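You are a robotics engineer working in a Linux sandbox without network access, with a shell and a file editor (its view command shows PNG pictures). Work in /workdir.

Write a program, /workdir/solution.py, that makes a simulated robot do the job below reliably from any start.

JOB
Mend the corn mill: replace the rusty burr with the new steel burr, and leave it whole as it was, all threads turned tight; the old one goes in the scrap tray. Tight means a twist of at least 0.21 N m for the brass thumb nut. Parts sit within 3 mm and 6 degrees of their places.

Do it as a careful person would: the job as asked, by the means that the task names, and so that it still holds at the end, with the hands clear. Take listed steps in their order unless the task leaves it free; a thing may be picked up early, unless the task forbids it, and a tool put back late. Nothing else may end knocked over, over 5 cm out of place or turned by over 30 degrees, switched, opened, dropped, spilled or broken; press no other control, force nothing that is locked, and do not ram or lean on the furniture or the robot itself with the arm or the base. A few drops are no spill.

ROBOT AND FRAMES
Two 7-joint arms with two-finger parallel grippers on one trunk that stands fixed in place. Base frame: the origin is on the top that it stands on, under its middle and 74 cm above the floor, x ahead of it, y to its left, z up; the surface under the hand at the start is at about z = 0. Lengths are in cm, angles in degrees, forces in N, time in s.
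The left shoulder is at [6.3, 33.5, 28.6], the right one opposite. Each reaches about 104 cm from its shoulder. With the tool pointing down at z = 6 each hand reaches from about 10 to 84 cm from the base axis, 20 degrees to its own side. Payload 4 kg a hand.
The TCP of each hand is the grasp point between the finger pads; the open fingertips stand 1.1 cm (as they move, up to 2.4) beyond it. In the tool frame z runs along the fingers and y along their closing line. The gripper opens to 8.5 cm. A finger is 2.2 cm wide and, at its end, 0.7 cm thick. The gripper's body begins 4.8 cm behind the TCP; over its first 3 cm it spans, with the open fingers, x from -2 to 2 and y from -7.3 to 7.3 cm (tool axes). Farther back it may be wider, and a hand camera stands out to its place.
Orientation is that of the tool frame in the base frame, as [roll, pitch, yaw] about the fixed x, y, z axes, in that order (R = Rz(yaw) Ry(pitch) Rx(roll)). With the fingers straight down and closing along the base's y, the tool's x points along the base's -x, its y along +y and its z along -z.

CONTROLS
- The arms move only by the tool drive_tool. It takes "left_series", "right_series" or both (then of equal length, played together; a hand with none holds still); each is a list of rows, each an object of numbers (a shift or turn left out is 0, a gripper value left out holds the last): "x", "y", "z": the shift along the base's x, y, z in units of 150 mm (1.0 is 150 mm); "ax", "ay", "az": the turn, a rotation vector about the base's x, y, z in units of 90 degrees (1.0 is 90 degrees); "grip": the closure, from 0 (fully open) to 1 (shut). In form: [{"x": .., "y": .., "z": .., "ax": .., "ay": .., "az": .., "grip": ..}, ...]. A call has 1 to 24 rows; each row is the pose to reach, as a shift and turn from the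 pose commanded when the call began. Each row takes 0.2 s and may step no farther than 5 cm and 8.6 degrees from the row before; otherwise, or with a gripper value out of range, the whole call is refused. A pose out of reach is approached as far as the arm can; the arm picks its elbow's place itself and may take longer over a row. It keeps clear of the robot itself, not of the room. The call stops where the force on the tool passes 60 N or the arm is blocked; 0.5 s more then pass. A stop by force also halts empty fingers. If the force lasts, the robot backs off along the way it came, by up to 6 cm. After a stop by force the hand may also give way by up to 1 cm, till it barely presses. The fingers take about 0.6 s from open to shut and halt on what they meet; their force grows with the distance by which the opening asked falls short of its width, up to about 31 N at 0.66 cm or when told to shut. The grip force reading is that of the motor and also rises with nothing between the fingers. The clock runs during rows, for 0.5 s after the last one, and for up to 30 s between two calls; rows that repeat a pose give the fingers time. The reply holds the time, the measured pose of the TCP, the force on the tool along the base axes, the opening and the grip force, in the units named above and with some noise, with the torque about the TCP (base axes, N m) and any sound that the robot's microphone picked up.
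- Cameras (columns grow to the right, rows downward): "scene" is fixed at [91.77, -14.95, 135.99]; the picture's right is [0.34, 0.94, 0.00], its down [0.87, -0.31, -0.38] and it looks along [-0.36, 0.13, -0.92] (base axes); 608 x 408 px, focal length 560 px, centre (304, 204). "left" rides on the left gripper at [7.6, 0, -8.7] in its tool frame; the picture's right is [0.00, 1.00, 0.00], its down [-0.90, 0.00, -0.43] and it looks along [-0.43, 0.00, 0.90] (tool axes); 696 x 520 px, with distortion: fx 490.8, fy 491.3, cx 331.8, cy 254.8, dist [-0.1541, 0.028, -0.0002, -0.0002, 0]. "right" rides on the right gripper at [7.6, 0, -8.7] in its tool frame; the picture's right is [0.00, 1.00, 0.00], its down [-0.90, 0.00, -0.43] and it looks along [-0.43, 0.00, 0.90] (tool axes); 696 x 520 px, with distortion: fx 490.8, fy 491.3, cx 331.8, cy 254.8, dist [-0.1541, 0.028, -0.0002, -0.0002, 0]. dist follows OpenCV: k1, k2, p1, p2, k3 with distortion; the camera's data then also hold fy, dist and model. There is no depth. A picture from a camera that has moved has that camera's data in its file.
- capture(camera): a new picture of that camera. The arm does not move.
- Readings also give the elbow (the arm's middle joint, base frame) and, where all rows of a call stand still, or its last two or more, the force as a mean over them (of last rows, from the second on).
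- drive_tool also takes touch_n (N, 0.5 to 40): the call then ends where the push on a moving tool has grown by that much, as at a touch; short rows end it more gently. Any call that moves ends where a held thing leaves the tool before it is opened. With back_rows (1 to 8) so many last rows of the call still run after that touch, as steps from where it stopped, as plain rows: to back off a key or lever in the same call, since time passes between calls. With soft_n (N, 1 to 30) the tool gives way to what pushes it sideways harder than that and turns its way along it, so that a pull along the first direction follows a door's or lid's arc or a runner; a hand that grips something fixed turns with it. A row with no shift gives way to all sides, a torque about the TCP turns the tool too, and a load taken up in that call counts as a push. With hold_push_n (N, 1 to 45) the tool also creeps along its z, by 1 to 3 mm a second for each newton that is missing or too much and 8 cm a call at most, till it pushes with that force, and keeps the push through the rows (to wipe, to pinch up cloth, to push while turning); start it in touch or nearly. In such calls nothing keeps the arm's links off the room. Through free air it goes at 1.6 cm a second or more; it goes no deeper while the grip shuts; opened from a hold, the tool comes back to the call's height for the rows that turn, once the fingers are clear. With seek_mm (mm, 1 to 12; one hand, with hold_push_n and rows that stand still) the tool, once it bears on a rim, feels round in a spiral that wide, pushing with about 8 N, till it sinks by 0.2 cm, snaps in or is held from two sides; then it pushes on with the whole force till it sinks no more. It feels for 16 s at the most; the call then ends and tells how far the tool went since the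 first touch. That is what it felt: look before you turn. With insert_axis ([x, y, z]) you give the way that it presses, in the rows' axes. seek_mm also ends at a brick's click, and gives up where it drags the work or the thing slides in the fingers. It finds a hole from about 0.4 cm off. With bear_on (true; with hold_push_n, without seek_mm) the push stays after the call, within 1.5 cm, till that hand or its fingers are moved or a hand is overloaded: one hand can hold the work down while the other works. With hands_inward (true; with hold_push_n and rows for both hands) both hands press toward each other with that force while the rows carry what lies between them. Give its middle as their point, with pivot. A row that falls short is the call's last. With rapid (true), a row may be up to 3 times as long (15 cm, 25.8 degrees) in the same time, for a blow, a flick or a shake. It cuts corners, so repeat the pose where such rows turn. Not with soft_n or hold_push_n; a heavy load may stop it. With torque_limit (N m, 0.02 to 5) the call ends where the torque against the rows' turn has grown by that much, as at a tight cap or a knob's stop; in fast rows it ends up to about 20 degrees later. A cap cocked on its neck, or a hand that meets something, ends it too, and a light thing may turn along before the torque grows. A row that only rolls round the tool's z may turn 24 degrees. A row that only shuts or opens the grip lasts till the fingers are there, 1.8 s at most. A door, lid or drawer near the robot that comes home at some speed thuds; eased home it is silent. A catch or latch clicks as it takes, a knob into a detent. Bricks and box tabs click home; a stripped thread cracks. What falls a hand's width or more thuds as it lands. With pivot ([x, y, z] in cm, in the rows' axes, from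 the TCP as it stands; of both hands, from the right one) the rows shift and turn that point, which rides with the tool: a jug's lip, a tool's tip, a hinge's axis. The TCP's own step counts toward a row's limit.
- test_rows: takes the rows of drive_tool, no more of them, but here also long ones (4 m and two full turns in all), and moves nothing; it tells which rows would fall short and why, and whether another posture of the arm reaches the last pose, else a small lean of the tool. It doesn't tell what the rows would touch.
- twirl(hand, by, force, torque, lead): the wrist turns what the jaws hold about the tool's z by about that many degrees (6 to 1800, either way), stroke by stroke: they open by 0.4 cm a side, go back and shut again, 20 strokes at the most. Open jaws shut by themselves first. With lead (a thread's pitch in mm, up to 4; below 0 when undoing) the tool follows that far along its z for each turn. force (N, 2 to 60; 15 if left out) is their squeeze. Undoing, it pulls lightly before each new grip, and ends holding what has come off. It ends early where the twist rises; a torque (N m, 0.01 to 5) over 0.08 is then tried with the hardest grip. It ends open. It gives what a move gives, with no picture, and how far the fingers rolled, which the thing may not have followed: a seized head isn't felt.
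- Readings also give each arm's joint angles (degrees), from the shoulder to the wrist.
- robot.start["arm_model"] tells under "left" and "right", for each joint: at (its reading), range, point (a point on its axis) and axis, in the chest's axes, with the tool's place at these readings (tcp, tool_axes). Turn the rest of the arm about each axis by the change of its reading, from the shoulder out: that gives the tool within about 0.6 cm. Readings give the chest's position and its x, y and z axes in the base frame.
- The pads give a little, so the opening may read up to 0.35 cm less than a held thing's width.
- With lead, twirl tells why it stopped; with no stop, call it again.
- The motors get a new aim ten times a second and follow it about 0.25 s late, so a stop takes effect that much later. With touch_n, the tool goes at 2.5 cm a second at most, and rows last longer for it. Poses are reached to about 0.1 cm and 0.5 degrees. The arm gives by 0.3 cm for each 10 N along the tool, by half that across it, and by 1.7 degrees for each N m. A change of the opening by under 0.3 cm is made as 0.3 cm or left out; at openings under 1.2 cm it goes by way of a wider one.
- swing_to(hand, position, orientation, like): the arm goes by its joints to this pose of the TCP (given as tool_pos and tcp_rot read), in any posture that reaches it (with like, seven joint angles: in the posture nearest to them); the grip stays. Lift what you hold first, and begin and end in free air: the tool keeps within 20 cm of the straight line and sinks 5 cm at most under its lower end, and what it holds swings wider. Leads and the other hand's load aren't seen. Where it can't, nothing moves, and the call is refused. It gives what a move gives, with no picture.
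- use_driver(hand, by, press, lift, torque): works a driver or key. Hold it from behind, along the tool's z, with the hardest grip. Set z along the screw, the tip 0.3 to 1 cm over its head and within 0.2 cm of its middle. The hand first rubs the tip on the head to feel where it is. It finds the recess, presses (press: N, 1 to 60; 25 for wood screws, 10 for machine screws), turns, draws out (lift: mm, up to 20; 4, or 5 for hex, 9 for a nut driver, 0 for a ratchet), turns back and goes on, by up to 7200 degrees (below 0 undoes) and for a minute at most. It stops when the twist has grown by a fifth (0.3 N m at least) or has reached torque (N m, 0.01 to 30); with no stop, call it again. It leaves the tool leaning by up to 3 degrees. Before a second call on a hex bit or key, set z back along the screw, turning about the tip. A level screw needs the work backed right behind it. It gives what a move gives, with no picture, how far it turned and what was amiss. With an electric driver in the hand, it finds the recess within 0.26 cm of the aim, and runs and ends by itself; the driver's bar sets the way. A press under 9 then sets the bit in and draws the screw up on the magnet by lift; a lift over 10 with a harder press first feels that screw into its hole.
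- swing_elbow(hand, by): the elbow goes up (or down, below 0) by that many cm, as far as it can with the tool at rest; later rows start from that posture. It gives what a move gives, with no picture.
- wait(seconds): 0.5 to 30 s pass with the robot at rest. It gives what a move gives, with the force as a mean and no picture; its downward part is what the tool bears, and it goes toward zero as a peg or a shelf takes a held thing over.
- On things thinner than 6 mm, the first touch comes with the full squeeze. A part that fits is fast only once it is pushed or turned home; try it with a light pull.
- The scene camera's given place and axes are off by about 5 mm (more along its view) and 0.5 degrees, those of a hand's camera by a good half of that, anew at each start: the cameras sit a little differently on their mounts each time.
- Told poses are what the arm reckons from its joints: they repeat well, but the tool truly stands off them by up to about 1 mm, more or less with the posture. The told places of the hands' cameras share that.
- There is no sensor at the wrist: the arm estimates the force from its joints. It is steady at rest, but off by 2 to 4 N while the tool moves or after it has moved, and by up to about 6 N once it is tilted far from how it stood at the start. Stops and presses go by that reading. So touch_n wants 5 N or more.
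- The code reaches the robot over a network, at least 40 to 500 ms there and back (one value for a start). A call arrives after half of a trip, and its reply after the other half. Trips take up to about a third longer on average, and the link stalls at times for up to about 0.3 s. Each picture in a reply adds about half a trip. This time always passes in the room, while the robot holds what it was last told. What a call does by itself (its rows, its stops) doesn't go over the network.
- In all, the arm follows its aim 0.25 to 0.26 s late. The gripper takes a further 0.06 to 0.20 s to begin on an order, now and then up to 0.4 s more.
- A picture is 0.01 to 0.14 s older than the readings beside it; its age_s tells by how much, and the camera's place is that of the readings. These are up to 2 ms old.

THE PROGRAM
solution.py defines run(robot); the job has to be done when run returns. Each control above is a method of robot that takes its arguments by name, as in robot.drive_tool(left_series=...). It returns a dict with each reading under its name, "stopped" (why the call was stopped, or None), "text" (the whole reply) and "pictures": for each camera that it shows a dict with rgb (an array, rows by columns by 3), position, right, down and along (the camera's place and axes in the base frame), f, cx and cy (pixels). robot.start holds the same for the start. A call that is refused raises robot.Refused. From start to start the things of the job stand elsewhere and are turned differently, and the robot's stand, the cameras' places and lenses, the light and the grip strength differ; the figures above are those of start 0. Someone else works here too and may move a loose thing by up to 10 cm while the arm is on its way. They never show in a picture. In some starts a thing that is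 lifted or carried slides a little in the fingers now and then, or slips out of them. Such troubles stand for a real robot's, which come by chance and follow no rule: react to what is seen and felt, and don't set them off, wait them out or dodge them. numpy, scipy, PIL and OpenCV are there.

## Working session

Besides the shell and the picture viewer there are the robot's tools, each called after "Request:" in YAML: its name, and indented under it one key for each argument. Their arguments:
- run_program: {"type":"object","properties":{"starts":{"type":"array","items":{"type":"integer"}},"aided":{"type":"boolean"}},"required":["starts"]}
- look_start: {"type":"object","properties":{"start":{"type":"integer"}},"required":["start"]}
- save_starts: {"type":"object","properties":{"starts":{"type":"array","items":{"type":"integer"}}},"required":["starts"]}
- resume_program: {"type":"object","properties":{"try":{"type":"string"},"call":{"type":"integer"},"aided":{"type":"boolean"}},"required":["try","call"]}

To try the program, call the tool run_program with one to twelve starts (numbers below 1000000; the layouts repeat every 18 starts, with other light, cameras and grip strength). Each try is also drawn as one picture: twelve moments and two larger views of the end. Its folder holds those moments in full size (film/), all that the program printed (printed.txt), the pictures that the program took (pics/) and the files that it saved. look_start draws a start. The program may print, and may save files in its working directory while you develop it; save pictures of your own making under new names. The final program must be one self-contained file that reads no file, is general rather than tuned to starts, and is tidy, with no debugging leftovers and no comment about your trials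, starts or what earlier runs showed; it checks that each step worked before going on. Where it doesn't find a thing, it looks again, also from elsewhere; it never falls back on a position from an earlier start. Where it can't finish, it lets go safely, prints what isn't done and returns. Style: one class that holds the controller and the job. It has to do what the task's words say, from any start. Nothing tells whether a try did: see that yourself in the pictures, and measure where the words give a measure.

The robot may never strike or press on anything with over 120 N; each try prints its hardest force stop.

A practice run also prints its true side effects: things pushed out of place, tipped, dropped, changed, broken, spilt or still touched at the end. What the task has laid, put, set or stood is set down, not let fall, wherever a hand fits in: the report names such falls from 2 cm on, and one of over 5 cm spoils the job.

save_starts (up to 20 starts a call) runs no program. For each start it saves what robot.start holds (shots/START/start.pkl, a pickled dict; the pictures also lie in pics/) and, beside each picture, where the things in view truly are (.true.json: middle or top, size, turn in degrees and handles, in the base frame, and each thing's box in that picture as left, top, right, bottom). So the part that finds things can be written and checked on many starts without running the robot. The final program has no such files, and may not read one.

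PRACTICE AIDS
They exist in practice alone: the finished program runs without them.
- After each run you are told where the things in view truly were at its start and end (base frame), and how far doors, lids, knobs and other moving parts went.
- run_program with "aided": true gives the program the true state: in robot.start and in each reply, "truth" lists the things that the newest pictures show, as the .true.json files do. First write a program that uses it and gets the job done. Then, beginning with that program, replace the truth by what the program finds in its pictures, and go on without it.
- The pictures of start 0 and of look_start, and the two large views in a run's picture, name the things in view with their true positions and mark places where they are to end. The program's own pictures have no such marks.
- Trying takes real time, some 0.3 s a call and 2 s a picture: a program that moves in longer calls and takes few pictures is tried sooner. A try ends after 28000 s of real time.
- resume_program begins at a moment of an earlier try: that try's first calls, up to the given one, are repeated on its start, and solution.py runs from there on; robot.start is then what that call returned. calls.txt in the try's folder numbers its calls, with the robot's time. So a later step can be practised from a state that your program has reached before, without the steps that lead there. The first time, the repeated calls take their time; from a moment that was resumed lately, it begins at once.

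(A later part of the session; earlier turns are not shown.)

```bash
cd /workdir && wc -l src/*.py && cat src/b_job.py | sed -n 1,420p
```

```text
  461 src/a_vision.py
  973 src/b_job.py
 1434 total


# ---------------------------------------------------------------- the hand, the parts and the room they need
# A post is [x, y, top, radius]; a ball is [x, y, z, radius].

SIDES = {'left': 1, 'right': -1}
SPINDLE_TOP, THREAD_START, LEAD = 17.4, 16.3, 0.125
SEATS = {'nut': 15.6, 'crank': 14.0, 'hopper': 6.2, 'steel burr': 6.2, 'rusty burr': 6.2}
TRAY_FLOOR, PLATE_TOP = 0.4, 0.7
CRADLES = {'hopper': 3.45, 'steel burr': 2.2, 'rusty burr': 2.2}      # the height at which a fallen nut lies on them
TWISTS = (0.35, 0.35, 0.35, 0.31, 0.31, 0.27, 0.27)     # N m; the lower ones are for fingers that slip
CRANK_DRAG = 3.0                                        # how far the nut takes the crank round with it
ROBOT_POSTS = np.array([[6, 33, 99, 7], [6, -33, 99, 9], [-1, 0, 99, 4], [2, 0, 15, 7]], float)     # for the left arm
BURR_POSTS = [(0, 0, 2.2, 2.8)]
POSTS = {
    'nut': [(0, 0, 1.8, 1.6)],
    'crank': [(0, 0, 1.6, 1.4), *((x, 0, 1, 1) for x in (2.5, 4.2, 6, 7.7)), (10, 0, 5.4, 1.4)],
    'hopper': [(0, 0, 5.85, 6.2), (0, 0, 7.7, 1.4)],
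    'steel burr': BURR_POSTS,
    'rusty burr': BURR_POSTS,
    'tray': [(x, y, 2.5, 2.7) for x in (-4.3, -1.4, 1.4, 4.3) for y in (-3.3, 0, 3.3)],
    'mill': [(0, 0, 7, 5), (0, 0, SPINDLE_TOP, 0.8), (0, -6, 5, 2.2), (0, -8, 4.2, 2),
             *((x, y, 1.4, 0.7) for x in (-6.2, 6.2) for y in (-4.7, 4.7)),
             *((x, y, PLATE_TOP, 1.8) for x in np.linspace(-5.9, 5.9, 6) for y in np.linspace(-4.4, 4.4, 5))],
    'leaflet': [(x, y + 1.5, min(26.5, 2 * y + 4), 1.8) for x in np.arange(-20, 21, 2.5) for y in np.arange(0, 17, 2.5)],
}


def grip_of(width, opening, point=(0, 0, 0), height=0.0, sides=(), back=0.0, lean=0.0, spin=0.0):
    """A way to hold a part: the TCP's height over a point of it and distance behind that, the azimuths at which
    the pads lie flat on it, and how far it may spin in them."""
    return SimpleNamespace(width=width, opening=opening, point=np.array(point), height=height,
                           sides=np.array(sides, float), back=back, lean=lean, spin=spin)


# The spindle stands far above a seated burr, so the hand takes that from aslant.
BURR_GRIP = grip_of(5.55, 6.6, height=3.05, sides=range(10, 360, 20), back=0.4, lean=33, spin=9)
GRIPS = {
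    'nut': grip_of(3.0, 4.3, height=2.9, sides=range(0, 360, 15)),
    'crank': grip_of(1.6, 3.2, height=2.5, sides=[180], back=2.8, spin=5),
    'hopper': grip_of(2.45, 4.0, height=7.8, sides=[a + b for a in range(0, 360, 60) for b in (-7.5, 7.5)], spin=20),
    'steel burr': BURR_GRIP,
    'rusty burr': BURR_GRIP,
}
# A part that has fallen over, or lies in a corner, is pinched across something round.
PINCHES = {
    'nut': grip_of(3.0, 4.4, (0, 0, 1.25)),
    'crank': grip_of(2.7, 4.6, (10, 0, 3.5)),
    'hopper': grip_of(2.5, 4.2, (0, 0, 6.9)),
    'upturned hopper': grip_of(7.5, 8.5, (0, 0, 1.2)),
    'steel burr': grip_of(5.55, 6.8, (0, 0, 1.1)),
    'rusty burr': grip_of(5.55, 6.8, (0, 0, 1.1)),
}


def balls_of(name, at):
    return spread_out([(x, y, radius, radius) for x, y, _, radius in POSTS[name]], at)


def posts_of(name, at):
    if at.tilt < 45:
        return spread_out(POSTS[name], at)
    return np.array([(x, y, z + radius, radius) for x, y, z, radius in balls_of(name, at)])


def bodies_of(posts, at):
    """The corners of a prism round each post."""
    return [spread_out([[x, y, z] + (radius + 0.4) * unit(a) for z in (0, min(top, 30)) for a in range(0, 360, 24)], at)
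            for x, y, top, radius in posts]


def pose_of(p, azimuth, lean=0.0):
    return np.array([*p, azimuth, lean, 0.0])


def raised(pose, height, spin=0.0):
    return pose + [0, 0, height, spin, 0, 0]


def tool_axes(pose):
    return Rotation.from_euler('xyz', [180 + pose[5], -pose[4], pose[3]], degrees=True).as_matrix()


def drawn_back(pose, distance):
    return pose - np.pad(distance * tool_axes(pose)[:, 2], (0, 3))


def hand_at(pose):
    return SimpleNamespace(p=pose[:3], R=tool_axes(pose))


def grasp_of(grip, at, azimuth):
    return pose_of(at.p - grip.back * unit(azimuth) + grip.height * UP, azimuth, grip.lean)


def grasps(grip, at):
    return [grasp_of(grip, at, azimuth) for azimuth in at.yaw + grip.sides]


def pinches(name, at):
    """The grip for a part as it lies, and the poses that take it there with the closing line across its axis."""
    grip = PINCHES['upturned hopper' if name == 'hopper' and at.tilt > 135 else name]
    centre, poses = at.p + at.R @ grip.point, []
    for side in (90, 270) if name == 'crank' else (0, 180) if on_its_side(at) else range(0, 360, 20):
        for lean in (-35, -15, 0, 15, 30, 45):
            axes = tool_axes(pose_of(centre, at.yaw + side, lean))
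            lowest = centre[2] + 0.8 * axes[2, 2] - 1.1 * abs(axes[2, 0])
            p = centre - (fingertip(grip.width) - 0.8) * axes[:, 2] + max(0.2 - lowest, 0) * UP
            if grip is not PINCHES['hopper'] or axes[:, 2] @ at.R[:, 2] < -0.3:
                poses.append(pose_of(p, at.yaw + side, lean))
    return grip, poses


def rocking(at, pose):
    """The change of lean that takes a pinched part to its next lie toward upright, and what speaks against that pose."""
    tipped = np.degrees(np.arctan2(at.R[:, 2] @ unit(pose[3]), at.R[2, 2]))
    wanted, allowed = (np.copysign(95, -pose[4]), 8) if abs(tipped) > 135 else (tipped, 32)
    change = np.clip(pose[4] + wanted, -45, 55) - pose[4]
    if abs(wanted - change) > allowed:
        return 0.0, 20 + excess(-pose[4], 15)
    return change, excess(abs(wanted - change), 10) + excess(-pose[4], 15)


def in_steps(start, stops, step=4.5, spin=8.0):
    """Poses from a start through some stops, at most a step and a spin apart."""
    poses = []
    for stop in stops:
        size = max(np.linalg.norm((stop - start)[:3]) / step, np.linalg.norm((stop - start)[3:]) / spin)
        poses += list(np.linspace(start, stop, int(np.ceil(size - 0.001)) + 1)[1:])
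        start = stop
    return poses or [start]


def hand_balls(opening):
    y = opening / 2
    finger = np.array([(0, y + 0.2, 1.0, 1.1), (0, y + 0.7, -0.6, 1.4), (0, y + 1.6, -2.6, 1.8), (0, y / 2 + 3.4, -5.5, 2),
                       (0, 3, -7, 2.3), (6, 2.4, -15.3, 2.7)])
    return np.vstack([finger, finger * [1, -1, 1, 1], (0, 0, -7, 2.3), (0, 0, -12, 4.2), (-4.3, 0, -10, 2.8),
                      (8.1, 0, -9.8, 2.7), (0, 0, -18, 5), (0, 0, -24, 5.5), (0, 0, -31, 6.5)])


def beside(points, posts):
    """The level distance of each point from each post."""
    return np.hypot(points[..., None, 0] - posts[:, 0], points[..., None, 1] - posts[:, 1]) - posts[:, 3]


def clearance(balls, posts):
    aside, above = beside(balls, posts), balls[:, None, 2] - posts[:, 2]
    distance = np.where((aside > 0) & (above > 0), np.hypot(aside, above), np.maximum(aside, above))
    return (distance - balls[:, None, 3]).min()


def excess(value, scale):
    return (np.maximum(value, 0) / scale) ** 2


def strain(shoulder, pose):
    """How awkward a pose is for an arm with its elbow up: cramped, stretched, or the wrist near a limit or straight."""
    fingers = tool_axes(pose)[:, 2]
    wrist = pose[:3] - 31 * fingers - shoulder
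    reach, out = np.linalg.norm(wrist), unit(bearing(wrist))
    pitch = np.arcsin(wrist[2] / reach) - np.arccos(np.clip((reach ** 2 + 31.4 ** 2 - 42.1 ** 2) / (62.8 * reach), -1, 1))
    bend = np.degrees(np.arccos(np.clip(fingers @ (out * np.cos(pitch) + UP * np.sin(pitch)), -1, 1)))
    backward = np.degrees(np.arcsin(np.clip(fingers @ (UP * np.cos(pitch) - out * np.sin(pitch)), -1, 1)))
    return (excess(33 - reach, 3) + excess(reach - 64, 4) + excess(bend - 90, 10) + excess(28 - bend, 6)
            + excess(backward + 10, 10) + excess(abs(pose[3] - bearing(wrist)) - 110, 40))


class MillMender:
    """The controller and the job. A step that goes wrong raises RuntimeError and is tried again."""

    def __init__(self, robot):
        self.robot, self.reply = robot, robot.start
        self.hand = self.shoulder = self.aim = None
        self.mount = np.zeros(6)            # the hand camera's offset from its told place
        self.first_sight = None             # the view in which the mill was found, and its place in that view
        self.at, self.mislaid = {}, set()   # where things stand, and which have to be looked for first
        self.tumbled = set()                # the mislaid parts that may have fallen over
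        self.vain_searches = []             # a thing's name for each search that did not find it
        self.spots = {}                     # where parts are laid aside
        self.held = self.grip = None        # the held part's name, and the grip
        self.hold = None                    # its place in the tool frame; that frame is upright when it is set down
        self.table = None                   # a map of the distance to the end of the bare top
        self.stroke = None                  # the azimuths between which the hand can turn over the spindle
        self.run_down = 0.0                 # how far the nut has been turned on

    # ------------------------------------------------------------ moving

    def call(self, control, **arguments):
        reply = getattr(self.robot, control)(**arguments)
        if 't' in reply:
            self.reply = reply
        return reply

    def read(self, name):
        return self.reply[f'{self.hand}_{name}']

    def measured(self):
        roll, pitch, yaw = self.read('tcp_rot')
        return np.array([*self.read('tool_pos'), self.aim[3] + wrap(yaw - self.aim[3]), -pitch, wrap(roll - 180)])

    def outward(self, p):
        return bearing(p[:3] - self.shoulder)

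    def series(self, poses, opening=None):
        """The rows that lead from the aim through some poses."""
        rows, last = [], np.zeros(3)
        grip = {} if opening is None else {'grip': float(np.clip(1 - opening / 8.53, 0, 1))}
        for pose in poses:
            spin = Rotation.from_matrix(tool_axes(pose) @ tool_axes(self.aim).T).as_rotvec(degrees=True)
            long_way = spin * (1 - 360 / max(np.linalg.norm(spin), 1e-9))
            last = spin if np.linalg.norm(spin - last) < np.linalg.norm(long_way - last) else long_way
            values = np.r_[(pose - self.aim)[:3] / 15, last / 90].round(7).tolist()
            rows.append(dict(zip(('x', 'y', 'z', 'ax', 'ay', 'az'), values), **grip))
        return {f'{self.hand}_series': rows}

    def move(self, *stops, step=4.5, spin=8.0, opening=None, may_halt=False, **feel):
        """Move through some stops. Returns False at a halt that was allowed or felt for; any other is a trouble."""
        poses = in_steps(self.aim, stops, step, spin)
        while poses:
            count = min(24, len(poses))
            while count > 1 and abs(poses[count - 1][3] - self.aim[3]) > 110 and np.any(poses[count - 1][4:] != self.aim[4:]):
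                count -= 1
            stopped = self.call('drive_tool', **self.series(poses[:count], opening), **feel)['stopped']
            self.aim, poses = poses[count - 1], poses[count:]
            off = self.measured() - self.aim
            halted = stopped or np.linalg.norm(off[:3]) > 0.7 or np.linalg.norm(off[3:]) > 5
            if halted:
                self.aim = self.measured()
            self.check_hold()
            if halted and not (feel or may_halt):
                raise RuntimeError(stopped or 'the arm fell short')
            if halted:
                return False
        return True

    def jaws(self, opening):
        self.call('drive_tool', **self.series([self.aim], opening))
        return self.read('gripper_width')

    def reachable(self, stops):
        poses = in_steps(self.aim, stops, 200, 60)
        return len(poses) <= 24 and f'{self.hand} hand would fall short' not in self.call('test_rows', **self.series(poses))

    def use(self, hand):
        """Work with one hand, lifted clear; the other waits high up at its own side."""
        shifts = {}
        for name, side in SIDES.items():
            p = np.array(self.reply[f'{name}_tool_pos'])
            shifts[name] = max(46 - p[2], 0) * UP if name == hand else [36, 46 * side, 52] - p
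        count = int(max(map(np.linalg.norm, shifts.values())) / 4.8) + 1
        self.call('drive_tool', **{f'{name}_series': [dict(zip('xyz', (shift * (k + 1) / count / 15).tolist()))
                                                      for k in range(count)] for name, shift in shifts.items()})
        self.hand, self.shoulder = hand, np.array([6.3, 33.5 * SIDES[hand], 28.6])
        self.take_bearings()

    def take_bearings(self):
        """Aim where the hand is, with its azimuth counted from the arm's outward direction."""
        self.aim = pose_of(self.shoulder, self.outward(np.array(self.read('tool_pos'))))
        self.aim = self.measured()

    def swing_over(self, p):
        """Swing into a plain posture, with the camera looking straight down on a place."""
        azimuth = float(self.outward(p))
        self.call('swing_to', hand=self.hand, position=[float(p[0]), float(p[1]), 46.0], orientation=[180, -25, azimuth],
                  like=[-SIDES[self.hand] * azimuth, 15, 0, 80, 0, 70, 0])
        self.take_bearings()
        self.check_hold()

    def regroup(self):
        """Rise clear of everything and swing over the middle of the work."""
        mill = self.at['mill']
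        if self.aim[2] < 40:
            nearer = np.array([*(0.75 * self.aim[:2] + 0.25 * mill.p[:2]), 41, *self.aim[3:]])
            if not self.move(*self.route([nearer], self.read('gripper_width')), may_halt=True):
                self.move(raised(self.aim, 41 - self.aim[2]), may_halt=self.aim[2] > 21)
        self.swing_over(mill.p + 8 * unit(mill.yaw))

    # ------------------------------------------------------------ planning

    def posts(self, site=None):
        """What stands in the way, leaving out the things at the site that is being worked on."""
        things = [posts_of(name, at) for name, at in self.at.items()
                  if site is None or np.linalg.norm((at.p - site)[:2]) > (3.5 if name == 'hopper' else 1.5)]
        return np.vstack([ROBOT_POSTS * [1, SIDES[self.hand], 1, 1], *things])

    def route(self, stops, opening):
        """A way through some stops that arches over whatever stands in between."""
        body, posts = hand_balls(opening), self.posts()
        posts = posts[posts[:, 2] < 40]
        if self.held:
            body = np.vstack([body, balls_of(self.held, self.hold)])
        way, corners = [self.aim], [0]
        for stop in stops:
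            way += in_steps(way[-1], [stop], 1.5)
            corners.append(len(way) - 1)
        way = np.array(way)
        for pose in way:
            balls = spread_out(body, hand_at(pose))
            room = balls[:, 3:] + 1.3
            pose[2] += np.where(beside(balls, posts) < room, posts[:, 2] + room - balls[:, 2:3], 0).max(initial=0)
        peaks = [0]
        while peaks[-1] < len(way) - 1:
            rises = way[peaks[-1] + 1:, 2] - way[peaks[-1], 2]
            slopes = rises / np.arange(1, len(rises) + 1)
            peaks.append(peaks[-1] + 1 + np.flatnonzero(slopes > slopes.max() - 1e-6)[-1])
        way[:, 2] = np.interp(np.arange(len(way)), peaks, way[peaks, 2])
        way = [self.aim, *way[sorted({*peaks, *corners})], stops[-1]]
        return [a for a, b in zip(way[1:-1], way) if np.abs(a - b).max() > 0.05 and np.abs(a - way[-1]).max() > 0.05] + way[-1:]

    def way_over(self, pose, height, opening):
        """The easiest way to a height over a pose from which the arm can go down to it, or None."""
        end = raised(pose, height)
        halfway = (self.aim + end) / 2 * [1, 1, 1, 1, 0, 0]
        over_mill = pose_of(self.at['mill'].p + 30 * UP, halfway[3])
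        ways = [self.route(stops, opening) for stops in ([end], [halfway, end], [over_mill, end])]
        ways.sort(key=lambda way: sum(1 + min(strain(self.shoulder, a), 20) for a in in_steps(self.aim, way)))
        if self.held:
            # Going straight up and down leaves only the clear top under a part.
            top = max(stop[2] for stop in ways[0])
            ways.insert(0, [*(raised(stop, top - stop[2]) for stop in (self.aim, *ways[0])), end])
        return next((way for way in ways if self.reachable(way + [pose])), None)

    def ranked(self, poses, opening, posts, bother=None):
        """Costs and poses, the easiest and roomiest first, wound either way round; those that don't fit are left out."""
        body, rated = hand_balls(opening), []
        for pose in poses:
            room, out = clearance(spread_out(body, hand_at(pose)), posts), self.outward(pose)
            for azimuth in out + wrap(pose[3] - out) + np.array([0, -360, 360]):
                wound = raised(pose, 0, azimuth - pose[3])
                if room > -0.7 and abs(azimuth - out) < 200 and abs(azimuth - self.aim[3]) < 350:
                    cost = strain(self.shoulder, wound) + strain(self.shoulder, raised(wound, 8)) + excess(2 - room, 0.6)
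                    rated.append((cost + (bother(wound) if bother else 0), wound))
        return sorted(rated, key=lambda entry: entry[0] + abs(entry[1][3] - self.aim[3]) / 150)

    def travel(self, poses, height=0.0, site=None, opening=None, bother=None):
        """Go to a height over the handiest of some poses, and return that pose."""
        width = opening or self.read('gripper_width')
        if abs(self.read('joint angles')[4]) > 105:
            self.regroup()
        elif self.read('elbow')[2] < 42:
            self.call('swing_elbow', hand=self.hand, by=8)
        for first_try in (True, False):
            for _, pose in self.ranked(poses, width, self.posts(site), bother)[:10]:
                way = self.way_over(pose, height, width)
                if way:
                    self.move(*way, opening=opening)
                    return pose
            if first_try:
                self.regroup()
        raise RuntimeError('the arm finds no way there')

    def map_table(self, views):
        """Map the top round the mill, a cell to a cm: how far it is from each cell to where no wood was seen."""
        cells = np.dstack([*np.meshgrid(np.arange(-45, 46), np.arange(-45, 46)), np.zeros((91, 91))]) + self.at['mill'].p
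        labels = np.array([labels_at(view, project(view, cells)) for view in views])
        wood = np.any((labels & WOOD) | (labels == BRASS), axis=0) | (self.table.room > 0 if self.table else False)
        wood = cv2.medianBlur(wood.astype(np.uint8), 3)
        wood = cv2.morphologyEx(wood, cv2.MORPH_CLOSE, np.ones((4, 4), np.uint8), borderValue=0)
        self.table = SimpleNamespace(cells=cells, room=cv2.distanceTransform(wood, cv2.DIST_L2, 5))

    def free_places(self, name, posts):
        """Places on the bare top where a part has room, with what speaks against them."""
        mill, cells = self.at['mill'], self.table.cells
        room = np.minimum(self.table.room, beside(cells, posts).min(axis=2)).astype(np.float32)
        places = cells[::2, ::2].reshape(-1, 3)
        reach = np.linalg.norm((places - self.shoulder)[:, :2], axis=1)
        from_other_arm = np.linalg.norm((places - self.shoulder * [1, -1, 1])[:, :2], axis=1)
        effort = (np.linalg.norm(places - mill.p, axis=1) / 10 + excess(33 - reach, 3) + excess(reach - 64, 3)
                  + excess(21 - from_other_arm, 2))
        if 'steel burr' in self.at and name != 'steel burr':
            effort += excess(9 + POSTS[name][0][3] - np.linalg.norm(places - self.at['steel burr'].p, axis=1), 4)
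        for spin in range(-150, 181, 30) if name == 'crank' else [0]:
            feet = spread_out(POSTS[name], placing((0, 0, 0), mill.yaw + spin))
            free = (read_at(room, (places[:, None] + feet[:, :3] - cells[0, 0])[..., :2]) - feet[:, 3]).min(axis=1)
            costs = effort + excess(4.5 - free, 1.6) + abs(spin) / 150
            yield from ((costs[k], placing(places[k], mill.yaw + spin)) for k in np.argsort(costs)[:60] if free[k] > 1.2)

    def spot_for(self, name):
        """A place near the mill with room to set a part down, held as it is, and to take it up again."""
        if name in self.spots:
            return self.spots[name]
        grip, options = GRIPS[name], []
        posts = np.vstack([self.posts()] + [posts_of(other, at) for other, at in self.spots.items()])
        for cost, at in self.free_places(name, posts):
            puts = takes = self.ranked(grasps(grip, at)[::1 if name == 'crank' else 2], grip.opening + 1, posts)
            if self.held == name:
                yaws = [at.yaw] if name == 'crank' else range(0, 360, 30)
                puts = self.ranked([self.holding(at.p, yaw) for yaw in yaws], self.grip.opening + 1, posts)
            if takes and puts:
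                options.append((cost + takes[0][0] + (self.held == name) * puts[0][0], at, puts[0][1]))
        options.sort(key=lambda option: option[0])
        while options:
            _, at, pose = options[0]
            if self.way_over(pose, 7, grip.opening):
                self.spots[name] = at
                return at
            options = [other for other in options if np.linalg.norm((other[2] - pose) * [1, 1, 0, 0.1, 0, 0]) > 4]
        raise RuntimeError(f'there is no room for the {name}')

    # ------------------------------------------------------------ looking

    def look(self):
        view = remounted(view_of(self.call('capture', camera=self.hand)['pictures'][self.hand]), self.mount)
        hide_fingers(view, hand_at(self.measured()), self.read('gripper_width'))
        return view

    def look_at_scene(self):
        return view_of(self.call('capture', camera='scene')['pictures']['scene'])

    def look_down_on(self, p, side=0.0, distance=29.0):
        """Look at a place from above and to one side, or else from wherever the arm can get to."""
        for spins in ((0, -30, 30), range(60, 301, 30)):
            poses = [pose_of(p, self.outward(p) + side + spin, lean) for spin in spins for lean in (5, 20, 35)]
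            if self.works(self.travel, [drawn_back(pose, distance) for pose in poses], opening=None if self.held else 8.5):
                break
        return self.look()

    def on_spindle(self, at):
        return at.p[2] > 5 and at.R[2, 2] > 0.8 and np.linalg.norm((at.p - self.at['mill'].p)[:2]) < 1
```

```bash
cd /workdir && cat src/b_job.py | sed -n 420,900p
```

```text
        return at.p[2] > 5 and at.R[2, 2] > 0.8 and np.linalg.norm((at.p - self.at['mill'].p)[:2]) < 1

    def in_hopper(self, at):
        """Whether the nut, at a place, lies in the hopper."""
        return 'hopper' in self.at and not self.on_spindle(at) and np.linalg.norm((at.p - self.at['hopper'].p)[:2]) < 3.5

    def within(self, name, p, half_size):
        return name in self.at and np.all(abs((p - self.at[name].p) @ self.at[name].R)[:2] < half_size)

    def floor_under(self, p):
        return TRAY_FLOOR if self.within('tray', p, (5, 4)) else PLATE_TOP if self.within('mill', p, (7.5, 6)) else 0.0

    def spindle_fit(self, name, view, guess, reach):
        """How a part best fits a view along the spindle, within reach of a guess."""
        droop = 14 if name == 'crank' else 5
        fit = search([view], SHAPES[name], guess, [0.2, 0.2, reach, 1, droop, 25 * reach], guess.yaw)
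        fit.p, fit.tilt = self.at['mill'].p + (SEATS[name] if fit.p[2] < SEATS[name] + 0.25 else fit.p[2]) * UP, 0.0
        return fit

    def top_fit(self, name, view, guess, reach):
        """How a thing best fits a view over the top, within reach of a guess and lying as that does."""
        thing = lie_of(name, guess)
        fit = search([view], thing, guess, [reach, reach, 0, 0, 0, 180])
        floor = self.floor_under(fit.p) if name in GRIPS else 0.0
        if not guess.tilt and floor != guess.p[2] < 1:
            fit = search([view], thing, placing([*fit.p[:2], floor], fit.yaw), [1, 1, 0, 0, 0, 180])
        return fit

    def fallen_fit(self, name, view, p, reach, height):
        """How a part that may lie anyhow best fits a view: on a thing of some height, or else on the top."""
        if height:
            return best_lie(without_glare(view), name, p, reach, lambda _: height)
        others = set(self.at) - self.mislaid - {name, 'mill'} - ({'tray'} if name == 'rusty burr' else set())
        bodies = [body for other in others for body in bodies_of(POSTS[other], self.at[other])]
        bodies += bodies_of(ROBOT_POSTS * [1, SIDES[self.hand], 1, 0.75], placing((0, 0, 0)))
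        return best_lie(top_only(view, bodies), name, p, reach, self.floor_under)

    def note(self, name, fit):
        """Note where a thing is, if it fits well enough."""
        if plausible(fit):
            self.at[name] = place_of(fit.p, fit.R) if fit.tilt > 6 else placing(fit.p, fit.yaw)
            self.mislaid.discard(name)
            self.tumbled.discard(name)
        return plausible(fit)

    def sight(self, name, view, guess, reach):
        return self.note(name, self.top_fit(name, view, guess, reach))

    def glimpse(self, name, view, p, reach, height=0.0):
        """Look for a thing round a place in a wide view. How a fallen part lies takes a second look from near by."""
        if name not in self.tumbled:
            return self.sight(name, view, placing(p * [1, 1, 0]), reach)
        fit = self.fallen_fit(name, view, p, reach, height)
        if plausible(fit) or fit.colours > 0.7:
            middle = fit.p + fit.R @ PINCHES[name].point / 2
            near = self.fallen_fit(name, self.look_down_on(middle, distance=18), fit.p, min(reach, 10), height)
            return self.note(name, near) or fit.edges > 0.6 and self.note(name, fit)
        return False

    def spy_on_parts(self, name, view, last):
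        """Look for a part along the spindle, and for a fallen nut on the parts that can catch it."""
        length = SPINDLE_TOP - SEATS[name] + 1
        guess = placing(self.at['mill'].p + (SPINDLE_TOP + 0.5 - length / 2) * UP, last.yaw)
        if np.linalg.norm((last.p - guess.p)[:2]) < 4 and self.note(name, self.spindle_fit(name, view, guess, length / 2)):
            return True
        cradles = [other for other in CRADLES if other in self.at and name == 'nut' and name in self.tumbled]
        return any(self.glimpse(name, view, self.at[other].p, 3, self.at[other].p[2] + CRADLES[other]) for other in cradles
                   if other == 'hopper' or self.on_spindle(self.at[other]))

    def where(self, name):
        """Where a thing is. A mislaid one is looked for where it was last, from several sides, and then all round."""
        if name in self.at and name not in self.mislaid:
            return self.at[name]
        mill = self.at['mill']
        last = self.at.pop(name, None) or placing(mill.p + 15 * unit(mill.yaw))
        outlooks = [(last.p, side) for side in (0, 90, -90)]
        outlooks += [(mill.p + 22 * unit(mill.yaw + a), 0) for a in (0, 60, 180, 120)]
        try:
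            for p, side in outlooks if self.vain_searches.count(name) < 2 else ():
                view = self.look_down_on(p * [1, 1, 0.5], side)
                if (name in SEATS and self.spy_on_parts(name, view, last) or self.glimpse(name, view, p, 25)
                        or side and self.glimpse(name, self.look_at_scene(), mill.p, 50)):
                    return self.at[name]
            self.vain_searches.append(name)
            raise self.doubt(name, f'the {name} is nowhere to be seen')
        finally:
            self.at.setdefault(name, last)

    def doubt(self, name, trouble):
        """A trouble after which a thing has to be looked for again, and may lie anyhow."""
        self.mislaid.add(name)
        self.tumbled |= {name} & set(FALLEN)
        return RuntimeError(trouble)

    def confirm(self, name, leeway):
        """Look again at a thing. It is a trouble if it is gone, or has moved by more than the leeway."""
        before, view = self.at[name], self.look()
        if self.on_spindle(before):
            fit = self.spindle_fit(name, view, before, 0.8)
        else:
            unmoved = search([view], lie_of(name, before), before, [1.5, 1.5, 0, 0, 0, 30])
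            unmoved.edges += 0.12 if before.tilt else 0.0
            fit = self.top_fit(name, view, before, 11)
            fit = unmoved if plausible(unmoved) and merit(unmoved) > merit(fit) - 0.15 else fit
        if not self.note(name, fit):
            raise self.doubt(name, f'the {name} is not where it was')
        at = self.at[name]
        period = 360 if on_its_side(at) else SHAPES[name].period
        spin = wrap(at.yaw - before.yaw, period) if period else 0.0
        at.yaw = before.yaw + spin
        at.R = at.R if at.tilt else turn(at.yaw * UP)
        if np.linalg.norm(at.p - before.p) > leeway or abs(spin) > 15 * leeway:
            raise RuntimeError(f'the {name} has moved')
        return at

    # ------------------------------------------------------------ handling

    def held_at(self):
        hand = hand_at(self.measured())
        R = hand.R @ self.hold.R
        return SimpleNamespace(p=hand.p + hand.R @ self.hold.p, R=R, yaw=bearing(R[:, 0]))

    def hold_as(self, at):
        hand = hand_at(self.measured())
        self.hold = SimpleNamespace(p=(at.p - hand.p) @ hand.R, R=hand.R.T @ at.R)

    def holding(self, p, yaw):
        """The pose that holds the part upright at a place."""
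        R = turn(yaw * UP) @ self.hold.R.T
        roll, pitch, azimuth = Rotation.from_matrix(R).as_euler('xyz', degrees=True)
        return np.array([*(p - R @ self.hold.p), self.aim[3] + wrap(azimuth - self.aim[3]), -pitch, wrap(roll - 180)])

    def check_hold(self):
        if self.held and ('left the tool' in (self.reply['stopped'] or '') or self.read('gripper_width') < self.grip.width - 0.6):
            raise self.lose_hold(f'the {self.held} has slipped out of the fingers')

    def lose_hold(self, trouble=''):
        """The held part is loose somewhere below."""
        name, at = self.held, self.held_at()
        self.at[name], self.held = placing(at.p, at.yaw), None
        return self.doubt(name, trouble)

    def gauge(self):
        """Measure how the held part sits in the fingers; tells whether it was seen there."""
        views, thing, guess, spin = [self.look()], SHAPES[self.held], self.held_at(), self.grip.spin
        for slide, tilt in ((0.8, 10), (1.6, 25)):
            fit = search(views, thing, guess, [slide, 0.3, slide, 1, tilt, spin], self.aim[3])
            if abs(fit.x[4]) < 2.5:
                fit = refine(views, thing, guess, [0.4, 0.15, 0.4, 0, 0, spin / 2], self.aim[3], fit.x[:6] * [1, 1, 1, 0, 0, 1])
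            if plausible(fit):
                self.hold_as(fit)
                return True
        return False

    def reach_for(self, name, grip, poses, bother=None):
        """Bring the open fingers round a part, with a look from higher up and another at the last moment."""
        at = self.at[name]
        grasp = self.travel(poses, 7, at.p, grip.opening + 1, bother)
        for height, leeway in ((2.5, 1.5), (0.0, 1.0)):
            before, at = at, self.confirm(name, leeway)
            offset = turn((at.yaw - before.yaw) * UP) @ (grasp[:3] - before.p - before.R @ grip.point)
            grasp = pose_of(at.p + at.R @ grip.point + offset, grasp[3] + at.yaw - before.yaw, grasp[4])
            if height:
                self.move(raised(grasp, height), opening=grip.opening)
        self.move(raised(grasp, 2))
        if not self.move(grasp, step=1.0, touch_n=10) and self.aim[2] > grasp[2] + (0.8 if bother else 0.3):
            raise self.doubt(name, f'the fingers met something at the {name}')
        self.grip = grip

    def pinch(self, name):
        if abs(self.jaws(0) - self.grip.width) > 0.3:
            raise self.doubt(name, f'the fingers did not close on the {name}')

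    def lift(self):
        at = self.held_at()
        self.move(raised(self.aim, max(SPINDLE_TOP + 1.5 - at.p[2], 0) if self.on_spindle(at) else 3), step=1.5)

    def reach_cost(self, at, grip, poses):
        """The cost of the handiest of some poses at a part that the arm can get to."""
        options = self.ranked(poses, grip.opening + 1, self.posts(at.p))[:10]
        return next((cost for cost, pose in options if self.way_over(pose, 7, grip.opening + 1)), np.inf)

    def awkward(self, name):
        """Whether a part is held askew, has fallen over or onto another, or is better got out of a corner first."""
        if self.held:
            return self.grip is not GRIPS[name]
        at, grip = self.where(name), GRIPS[name]
        if self.on_spindle(at):
            return False
        if at.tilt or at.p[2] > 1:
            return True
        cost = 0.0 if self.at_its_spot(name) else self.reach_cost(at, grip, grasps(grip, at))
        return cost > 8 and self.reach_cost(at, *pinches(name, at)) < cost - 3

    def at_its_spot(self, name):
        return name in self.spots and np.linalg.norm(self.at[name].p - self.spots[name].p) < 1.5

    def pinch_as_it_lies(self, name):
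        """Pick a part up so that the hand can rock it toward upright about the closing line."""
        lie = self.at[name]
        grip, poses = pinches(name, lie)
        if name == 'nut' and self.in_hopper(lie):
            outward = bearing(lie.p + lie.R @ grip.point - self.at['hopper'].p)
            poses = [pose for pose in poses if abs(pose[4]) < 20 and abs(wrap(pose[3] - outward, 180)) < 25]
        self.reach_for(name, grip, poses, bother=lambda pose: rocking(lie, pose)[1])
        self.pinch(name)
        at = self.at.pop(name)
        rocked = self.aim + [0, 0, 0, 0, rocking(at, self.aim)[0], 0]
        frame = tool_axes(self.aim) @ tool_axes(rocked).T @ turn(at.yaw * UP)
        corners = np.vstack(bodies_of(POSTS[name][:1], at))
        middle = corners.mean(axis=0)
        self.hold_as(place_of(middle + ((corners - middle) @ frame[:, 2]).min() * frame[:, 2], frame))
        self.held = name
        self.spots.pop(name, None)
        self.lift()

    def free_nut(self):
        """Get at a nut that has fallen into the mill: the crank and the hopper come off."""
        if not (self.attempt(self.lay_aside, 'crank') and self.attempt(self.lay_aside, 'hopper')):
            raise RuntimeError('the nut is stuck in the mill')
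        self.doubt('nut', '')

    def set_right(self, name):
        """See to it that a part stands upright with room round it; it is rocked by a quarter turn at a time."""
        if name == 'nut' and not self.held and self.in_hopper(self.where(name)) and self.on_spindle(self.at['hopper']):
            self.free_nut()
        for _ in range(5):
            if not self.awkward(name):
                return
            if not self.held:
                self.pinch_as_it_lies(name)
            self.carry_aside(name, bother=lambda pose: strain(self.shoulder, pose * [1, 1, 1, 1, -1, 1]))
            self.move(raised(self.aim, -7), step=0.6, touch_n=7)
            self.lose_hold()
            self.jaws(self.grip.opening)
            self.move(drawn_back(self.aim, 4), raised(drawn_back(self.aim, 4), 4), step=2.0)
        raise RuntimeError(f'the {name} will not stand')

    def take(self, name):
        self.set_right(name)
        if self.held:
            return
        self.reach_for(name, GRIPS[name], grasps(GRIPS[name], self.at[name]))
        self.pinch(name)
        self.hold_as(self.at[name])
        self.hold.p[1], self.held = 0.0, name
        if not self.gauge():
            raise self.lose_hold(f'the {name} does not sit right in the fingers')
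        del self.at[name]
        self.lift()

    def carry(self, p, yaws, height, bother=None):
        """Bring the held part to a height over a place, turned as suits the arm best; returns its yaw."""
        pose = self.travel([self.holding(p, yaw) for yaw in yaws], height, p, bother=bother)
        return bearing((tool_axes(pose) @ self.hold.R)[:, 0])

    def carry_aside(self, name, bother=None):
        spot = self.spot_for(name)
        return self.carry(spot.p, [spot.yaw] if name == 'crank' else range(0, 360, 15), 3.5, bother)

    def lower(self, floor):
        """Let the held part down till it is borne; tells whether that was at the height expected."""
        for _ in range(3):
            before = self.held_at().p[2]
            borne = not self.move(raised(self.aim, floor - 0.4 - before), step=0.6, touch_n=7)
            self.gauge()
            if self.held_at().p[2] < floor + (0.45 if borne else 0.15):
                return True
            if self.held_at().p[2] > before - 0.2:
                break
        return False

    def let_go(self, p):
        """Open on a part that stands at a place, draw back and see that it has stayed."""
        name, self.held = self.held, None
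        self.at[name] = placing(p, self.held_at().yaw)
        self.jaws(self.grip.opening)
        self.move(raised(self.aim, 7))
        return self.confirm(name, 1.5)

    def set_down(self, p, yaw):
        self.gauge()
        self.move(self.holding(p + 3 * UP, yaw))
        if not self.lower(p[2]):
            return False
        self.let_go(p)
        return True

    def ease_on(self, seat, yaw):
        """Slide the held part down the spindle, feeling for the bore and then for the flats where it sticks."""
        if self.lower(seat):
            return True
        self.call('drive_tool', **self.series([self.aim] * 3), hold_push_n=10, seek_mm=2.5, insert_axis=[0, 0, -1])
        self.aim = self.measured()
        if self.lower(seat):
            return True
        for spin in (7, -7, 14, -14, 21, -21) if self.held in ('steel burr', 'crank') else ():
            p = self.held_at().p + 0.3 * UP
            self.move(raised(self.aim, 0.3), self.holding(p, yaw + spin))
            if self.lower(seat):
                return True
        return False

    # ------------------------------------------------------------ the job

    def outlooks(self):
        """Views of the top, each with the place and the reach to search: the scene camera's first, then the hands'."""
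        ahead = placing((45, 0, 0))
        yield view_of(self.robot.start['pictures']['scene']), ahead, 55
        for hand in SIDES:
            self.use(hand)
        yield self.look_at_scene(), ahead, 55
        for hand, side in SIDES.items():
            self.use(hand)
            for azimuth in (-20, 25, 65):
                p = self.shoulder * [1, 1, 0] + 48 * unit(-side * azimuth)
                self.swing_over(p)
                yield self.look(), placing(p), 35

    def find_mill(self):
        """Find the mill and the leaflet, and choose the arm that reaches the one without passing over the other."""
        for view, guess, reach in self.outlooks():
            if self.sight('mill', view, guess, reach):
                break
        else:
            raise RuntimeError('the mill is nowhere to be seen')
        mill = self.at['mill']
        self.first_sight = view, mill.p
        self.sight('leaflet', view, mill, 55)

        def hindrance(hand):
            arm = np.linspace([6.3, 33.5 * SIDES[hand], 0], mill.p, 20)
            blocked = 'leaflet' in self.at and beside(arm, spread_out(POSTS['leaflet'], self.at['leaflet'])).min() < 3
            return abs(np.linalg.norm(arm[0] - mill.p) - 50) + 20 * blocked

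        self.use(min(SIDES, key=hindrance))

    def measure_mill(self):
        """Measure the mill from several sides, which also tells how the hand's camera really sits, and take stock."""
        self.mount, rough = np.zeros(6), self.at['mill']
        self.regroup()
        views = [self.look()]
        if not self.sight('mill', views[0], rough, 5):
            raise RuntimeError('the hand does not see the mill')
        if not self.sight('leaflet', views[0], self.at.get('leaflet', rough), 8 if 'leaflet' in self.at else 55):
            self.sight('leaflet', self.look_at_scene(), rough, 55)
        mill = self.at['mill']
        over = pose_of(mill.p + 27 * UP, self.outward(mill.p))
        self.move(over)
        low = raised(over, SEATS['nut'] + GRIPS['nut'].height - 27)
        spans = [next((a for a in way * np.array([150, 125, 100, 75]) if self.reachable([low, raised(low, 0, a)])), way * 50)
                 for way in (-1, 1)]
        self.stroke = over[3] + np.array(spans)
        for height, spin in ((0, spans[1] * 2 / 3), (0, 0), (-3, spans[0] / 2), (-3, spans[0])):
            self.move(raised(over, height, spin))
            views.append(self.look())
        fit = refine(views, SHAPES['mill'], mill, [0.5, 0.5, 0.1, 0, 0, 2], mount_doubt=[0.25] * 6,
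                     reaches=(14, 12, 10, 8, 6, 4, 3, 2, 2))
        if not plausible(fit):
            raise RuntimeError('the views of the mill do not agree')
        self.mount, self.at['mill'] = fit.x[6:], placing(fit.p * [1, 1, 0], fit.yaw)
        mill, views = self.at['mill'], [remounted(view, self.mount) for view in views]
        first_view, first_place = self.first_sight
        first_view = remounted(first_view, np.pad((mill.p - first_place) @ first_view.R, (0, 3)))
        for name in ('nut', 'crank', 'hopper', 'rusty burr'):
            self.at[name] = placing(mill.p + SEATS[name] * UP, mill.yaw)
        for name in ('tray', 'steel burr'):
            if not any(self.sight(name, view, mill, 45) for view in (views[0], first_view)):
                self.mislaid.add(name)
        self.map_table(views)

    def make_room(self):
        """Choose where the parts are laid aside, with more looks at the top if too little of it is known."""
        mill = self.at['mill']
        for name in ('tray', 'steel burr'):
            self.where(name)
        for side in (180, 60, 0, 120):
            self.spots = {}
            if all(self.works(self.spot_for, name) for name in ('hopper', 'crank', 'nut')):
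                return
            self.map_table([self.look_down_on(mill.p + 20 * unit(mill.yaw + side))])
        raise RuntimeError('the top is too full')

    def reach_for_nut(self, azimuth):
        grip = GRIPS['nut']
        self.reach_for('nut', grip, [grasp_of(grip, self.where('nut'), azimuth)])

    def turn_nut(self, start, end, **feel):
        """One stroke of the wrist that follows the thread; the fingers first go back to its start."""
        level = pose_of([*self.at['mill'].p[:2], self.aim[2]], self.aim[3])
        if abs(self.aim[3] - start) > 5:
            self.jaws(3.9)
        if np.any(level != self.aim):
            self.move(level)
        if abs(self.aim[3] - start) > 5:
            self.move(raised(level, 0, start - level[3]), spin=23.5)
        self.pinch('nut')
        return self.move(raised(self.aim, LEAD * (end - start) / 360, end - start), spin=20, **feel)

    def undo_nut(self):
        """Turn the nut up its thread till a light pull lifts it off."""
        if self.held or not self.on_spindle(self.where('nut')):
            return
        grip = GRIPS['nut']
        self.reach_for_nut(self.stroke[0])
        while self.aim[2] - grip.height < THREAD_START + 0.7:
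            self.turn_nut(*self.stroke)
            level = self.aim
            if level[2] - grip.height > THREAD_START + 0.08:
                if self.move(raised(level, 0.7), step=0.25, touch_n=7):
                    self.hold_as(placing(self.aim[:3] - grip.height * UP))
                    self.held = 'nut'
                    del self.at['nut']
                    return
                self.move(level)
        raise RuntimeError('the nut does not come off')

    def lay_aside(self, name):
        spot = self.spot_for(name)
        self.set_right(name)
        if not self.held and self.at_its_spot(name):
            return
        self.take(name)
        if not self.set_down(spot.p, self.carry_aside(name)):
            self.table.room[np.linalg.norm(self.table.cells - spot.p, axis=2) < 5 + POSTS[name][0][3]] = 0
            del self.spots[name]
            raise RuntimeError(f'something lies where the {name} was to go')

    def scrap(self):
        """Lay the rusty burr in the middle of the tray."""
        name = 'rusty burr'
        self.where('tray')
        if not self.held and self.floor_under(self.where(name).p) == TRAY_FLOOR:
            return
        self.take(name)
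        yaw = self.carry(self.at['tray'].p + TRAY_FLOOR * UP, range(0, 360, 10), 8)
        self.move(self.holding(self.confirm('tray', 2).p + 3.9 * UP, yaw))
        if not self.set_down(self.confirm('tray', 2).p + TRAY_FLOOR * UP, yaw):
            raise RuntimeError('the burr did not reach the floor of the tray')
        if self.floor_under(self.at[name].p) != TRAY_FLOOR:
            raise RuntimeError('the burr is not in the tray')

    def seated(self, name, seat):
        at = self.where(name)
        askew = abs(wrap(at.yaw - self.at['mill'].yaw)) if name == 'crank' else 0
        return self.on_spindle(at) and at.p[2] < seat + 0.35 and askew < 5

    def install(self, name):
        """Put a part on the spindle, turned as it was; the nut comes to rest on the start of its thread."""
        mill, period = self.at['mill'], SHAPES[name].period
        seat = THREAD_START if name == 'nut' else SEATS[name]
        if not self.held and self.seated(name, seat):
            return
        if self.held and abs(self.holding(mill.p, 0)[4]) < self.grip.lean / 2:
            self.lay_aside(name)
        self.take(name)
        yaw = self.carry(mill.p + seat * UP, mill.yaw + np.arange(0, 360, period or 15), SPINDLE_TOP + 1.5 - seat)
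        for height in (0.9, 0.5):
            self.gauge()
            self.move(self.holding(mill.p + (SPINDLE_TOP + height) * UP, yaw), step=1.0)
        if not self.ease_on(seat, yaw):
            raise RuntimeError(f'the {name} does not go down the spindle')
        if name == 'crank':
            self.move(self.holding(self.held_at().p, mill.yaw + CRANK_DRAG))
        self.let_go(mill.p + seat * UP)
        self.spots.pop(name, None)
        if not self.seated(name, seat):
            raise RuntimeError(f'the {name} does not sit on its seat')

    def run_nut_down(self):
        """Turn the nut on in long strokes, stopping well short of its seat."""
        span = self.stroke[1] - self.stroke[0]
        self.install('nut')
        self.reach_for_nut(self.stroke[1])
        while self.run_down + span < 360 * (THREAD_START - SEATS['nut'] - 0.05) / LEAD:
            self.run_down += span
            if not self.turn_nut(*self.stroke[::-1], torque_limit=0.45):
                break
        self.at['nut'] = placing(self.aim[:3] - GRIPS['nut'].height * UP)
        self.jaws(GRIPS['nut'].opening)
        self.move(raised(self.aim, 7))
```

```bash
cd /workdir && cat src/b_job.py | sed -n 900,980p
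```

```text
        self.move(raised(self.aim, 7))

    def tighten_nut(self):
        """Twirl the nut till it bears the twist twice over."""
        self.reach_for_nut(self.stroke @ [0.3, 0.7])
        tight = 0
        for twist in TWISTS:
            reply = self.call('twirl', hand=self.hand, by=540, force=20, torque=twist, lead=10 * LEAD)
            self.take_bearings()
            tight = tight + 1 if 'torque asked' in (reply['stopped'] or '') else 0
            if tight == 2:
                break
        self.move(raised(self.aim, 7))
        if tight < 2 or self.confirm('nut', 1).p[2] > SEATS['nut']:
            raise RuntimeError('the nut is not tight on its seat')

    def inspect(self):
        """See that the old burr is still in the tray and the mill whole, and end with the hand high up."""
        self.mislaid.add('tray')
        self.where('tray')
        self.confirm('rusty burr', 11)
        self.scrap()
        mill = self.at['mill']
        if not plausible(refine([self.look_down_on(mill.p + 4 * UP)], SHAPES['mill'], mill, [0.2, 0.2, 0.1, 0, 0, 2])):
            raise RuntimeError('the mill does not look whole')

    def recover(self):
        """Get the hand, with the part that it holds, clear of the work."""
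        if self.held:
            self.lift()
        elif self.hand and self.aim[2] < 26:
            if self.read('grasp_force') > 5:
                self.jaws(self.read('gripper_width') + 1)
            self.move(raised(self.aim, 7))

    def give_up(self):
        """Set down what is held, and draw back."""
        if self.held:
            self.attempt(self.lay_aside, self.held)
        self.works(self.recover)

    def works(self, step, *arguments):
        try:
            step(*arguments)
        except (RuntimeError, self.robot.Refused) as trouble:
            print(f'Trouble: {trouble}')
            return False
        return True

    def attempt(self, *step):
        for _ in range(8):
            if self.works(*step):
                return True
            self.works(self.recover)
        return False

    def run(self):
        steps = [('find the mill', self.find_mill), ('measure the mill', self.measure_mill),
                 ('find room for the parts', self.make_room), ('undo the nut', self.undo_nut),
                 *((f'take the {name} off', self.lay_aside, name) for name in ('nut', 'crank', 'hopper')),
                 ('put the rusty burr in the tray', self.scrap),
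                 *((f'fit the {name}', self.install, name) for name in ('steel burr', 'hopper', 'crank')),
                 ('screw the nut on', self.run_nut_down), ('tighten the nut', self.tighten_nut),
                 ('check the work', self.inspect)]
        for index, (_, *step) in enumerate(steps):
            if not self.attempt(*step):
                self.give_up()
                print('Not done: ' + ', '.join(title for title, *_ in steps[index:]) + '.')
                return
        print('The mill is mended.')


def run(robot):
    MillMender(robot).run()
```

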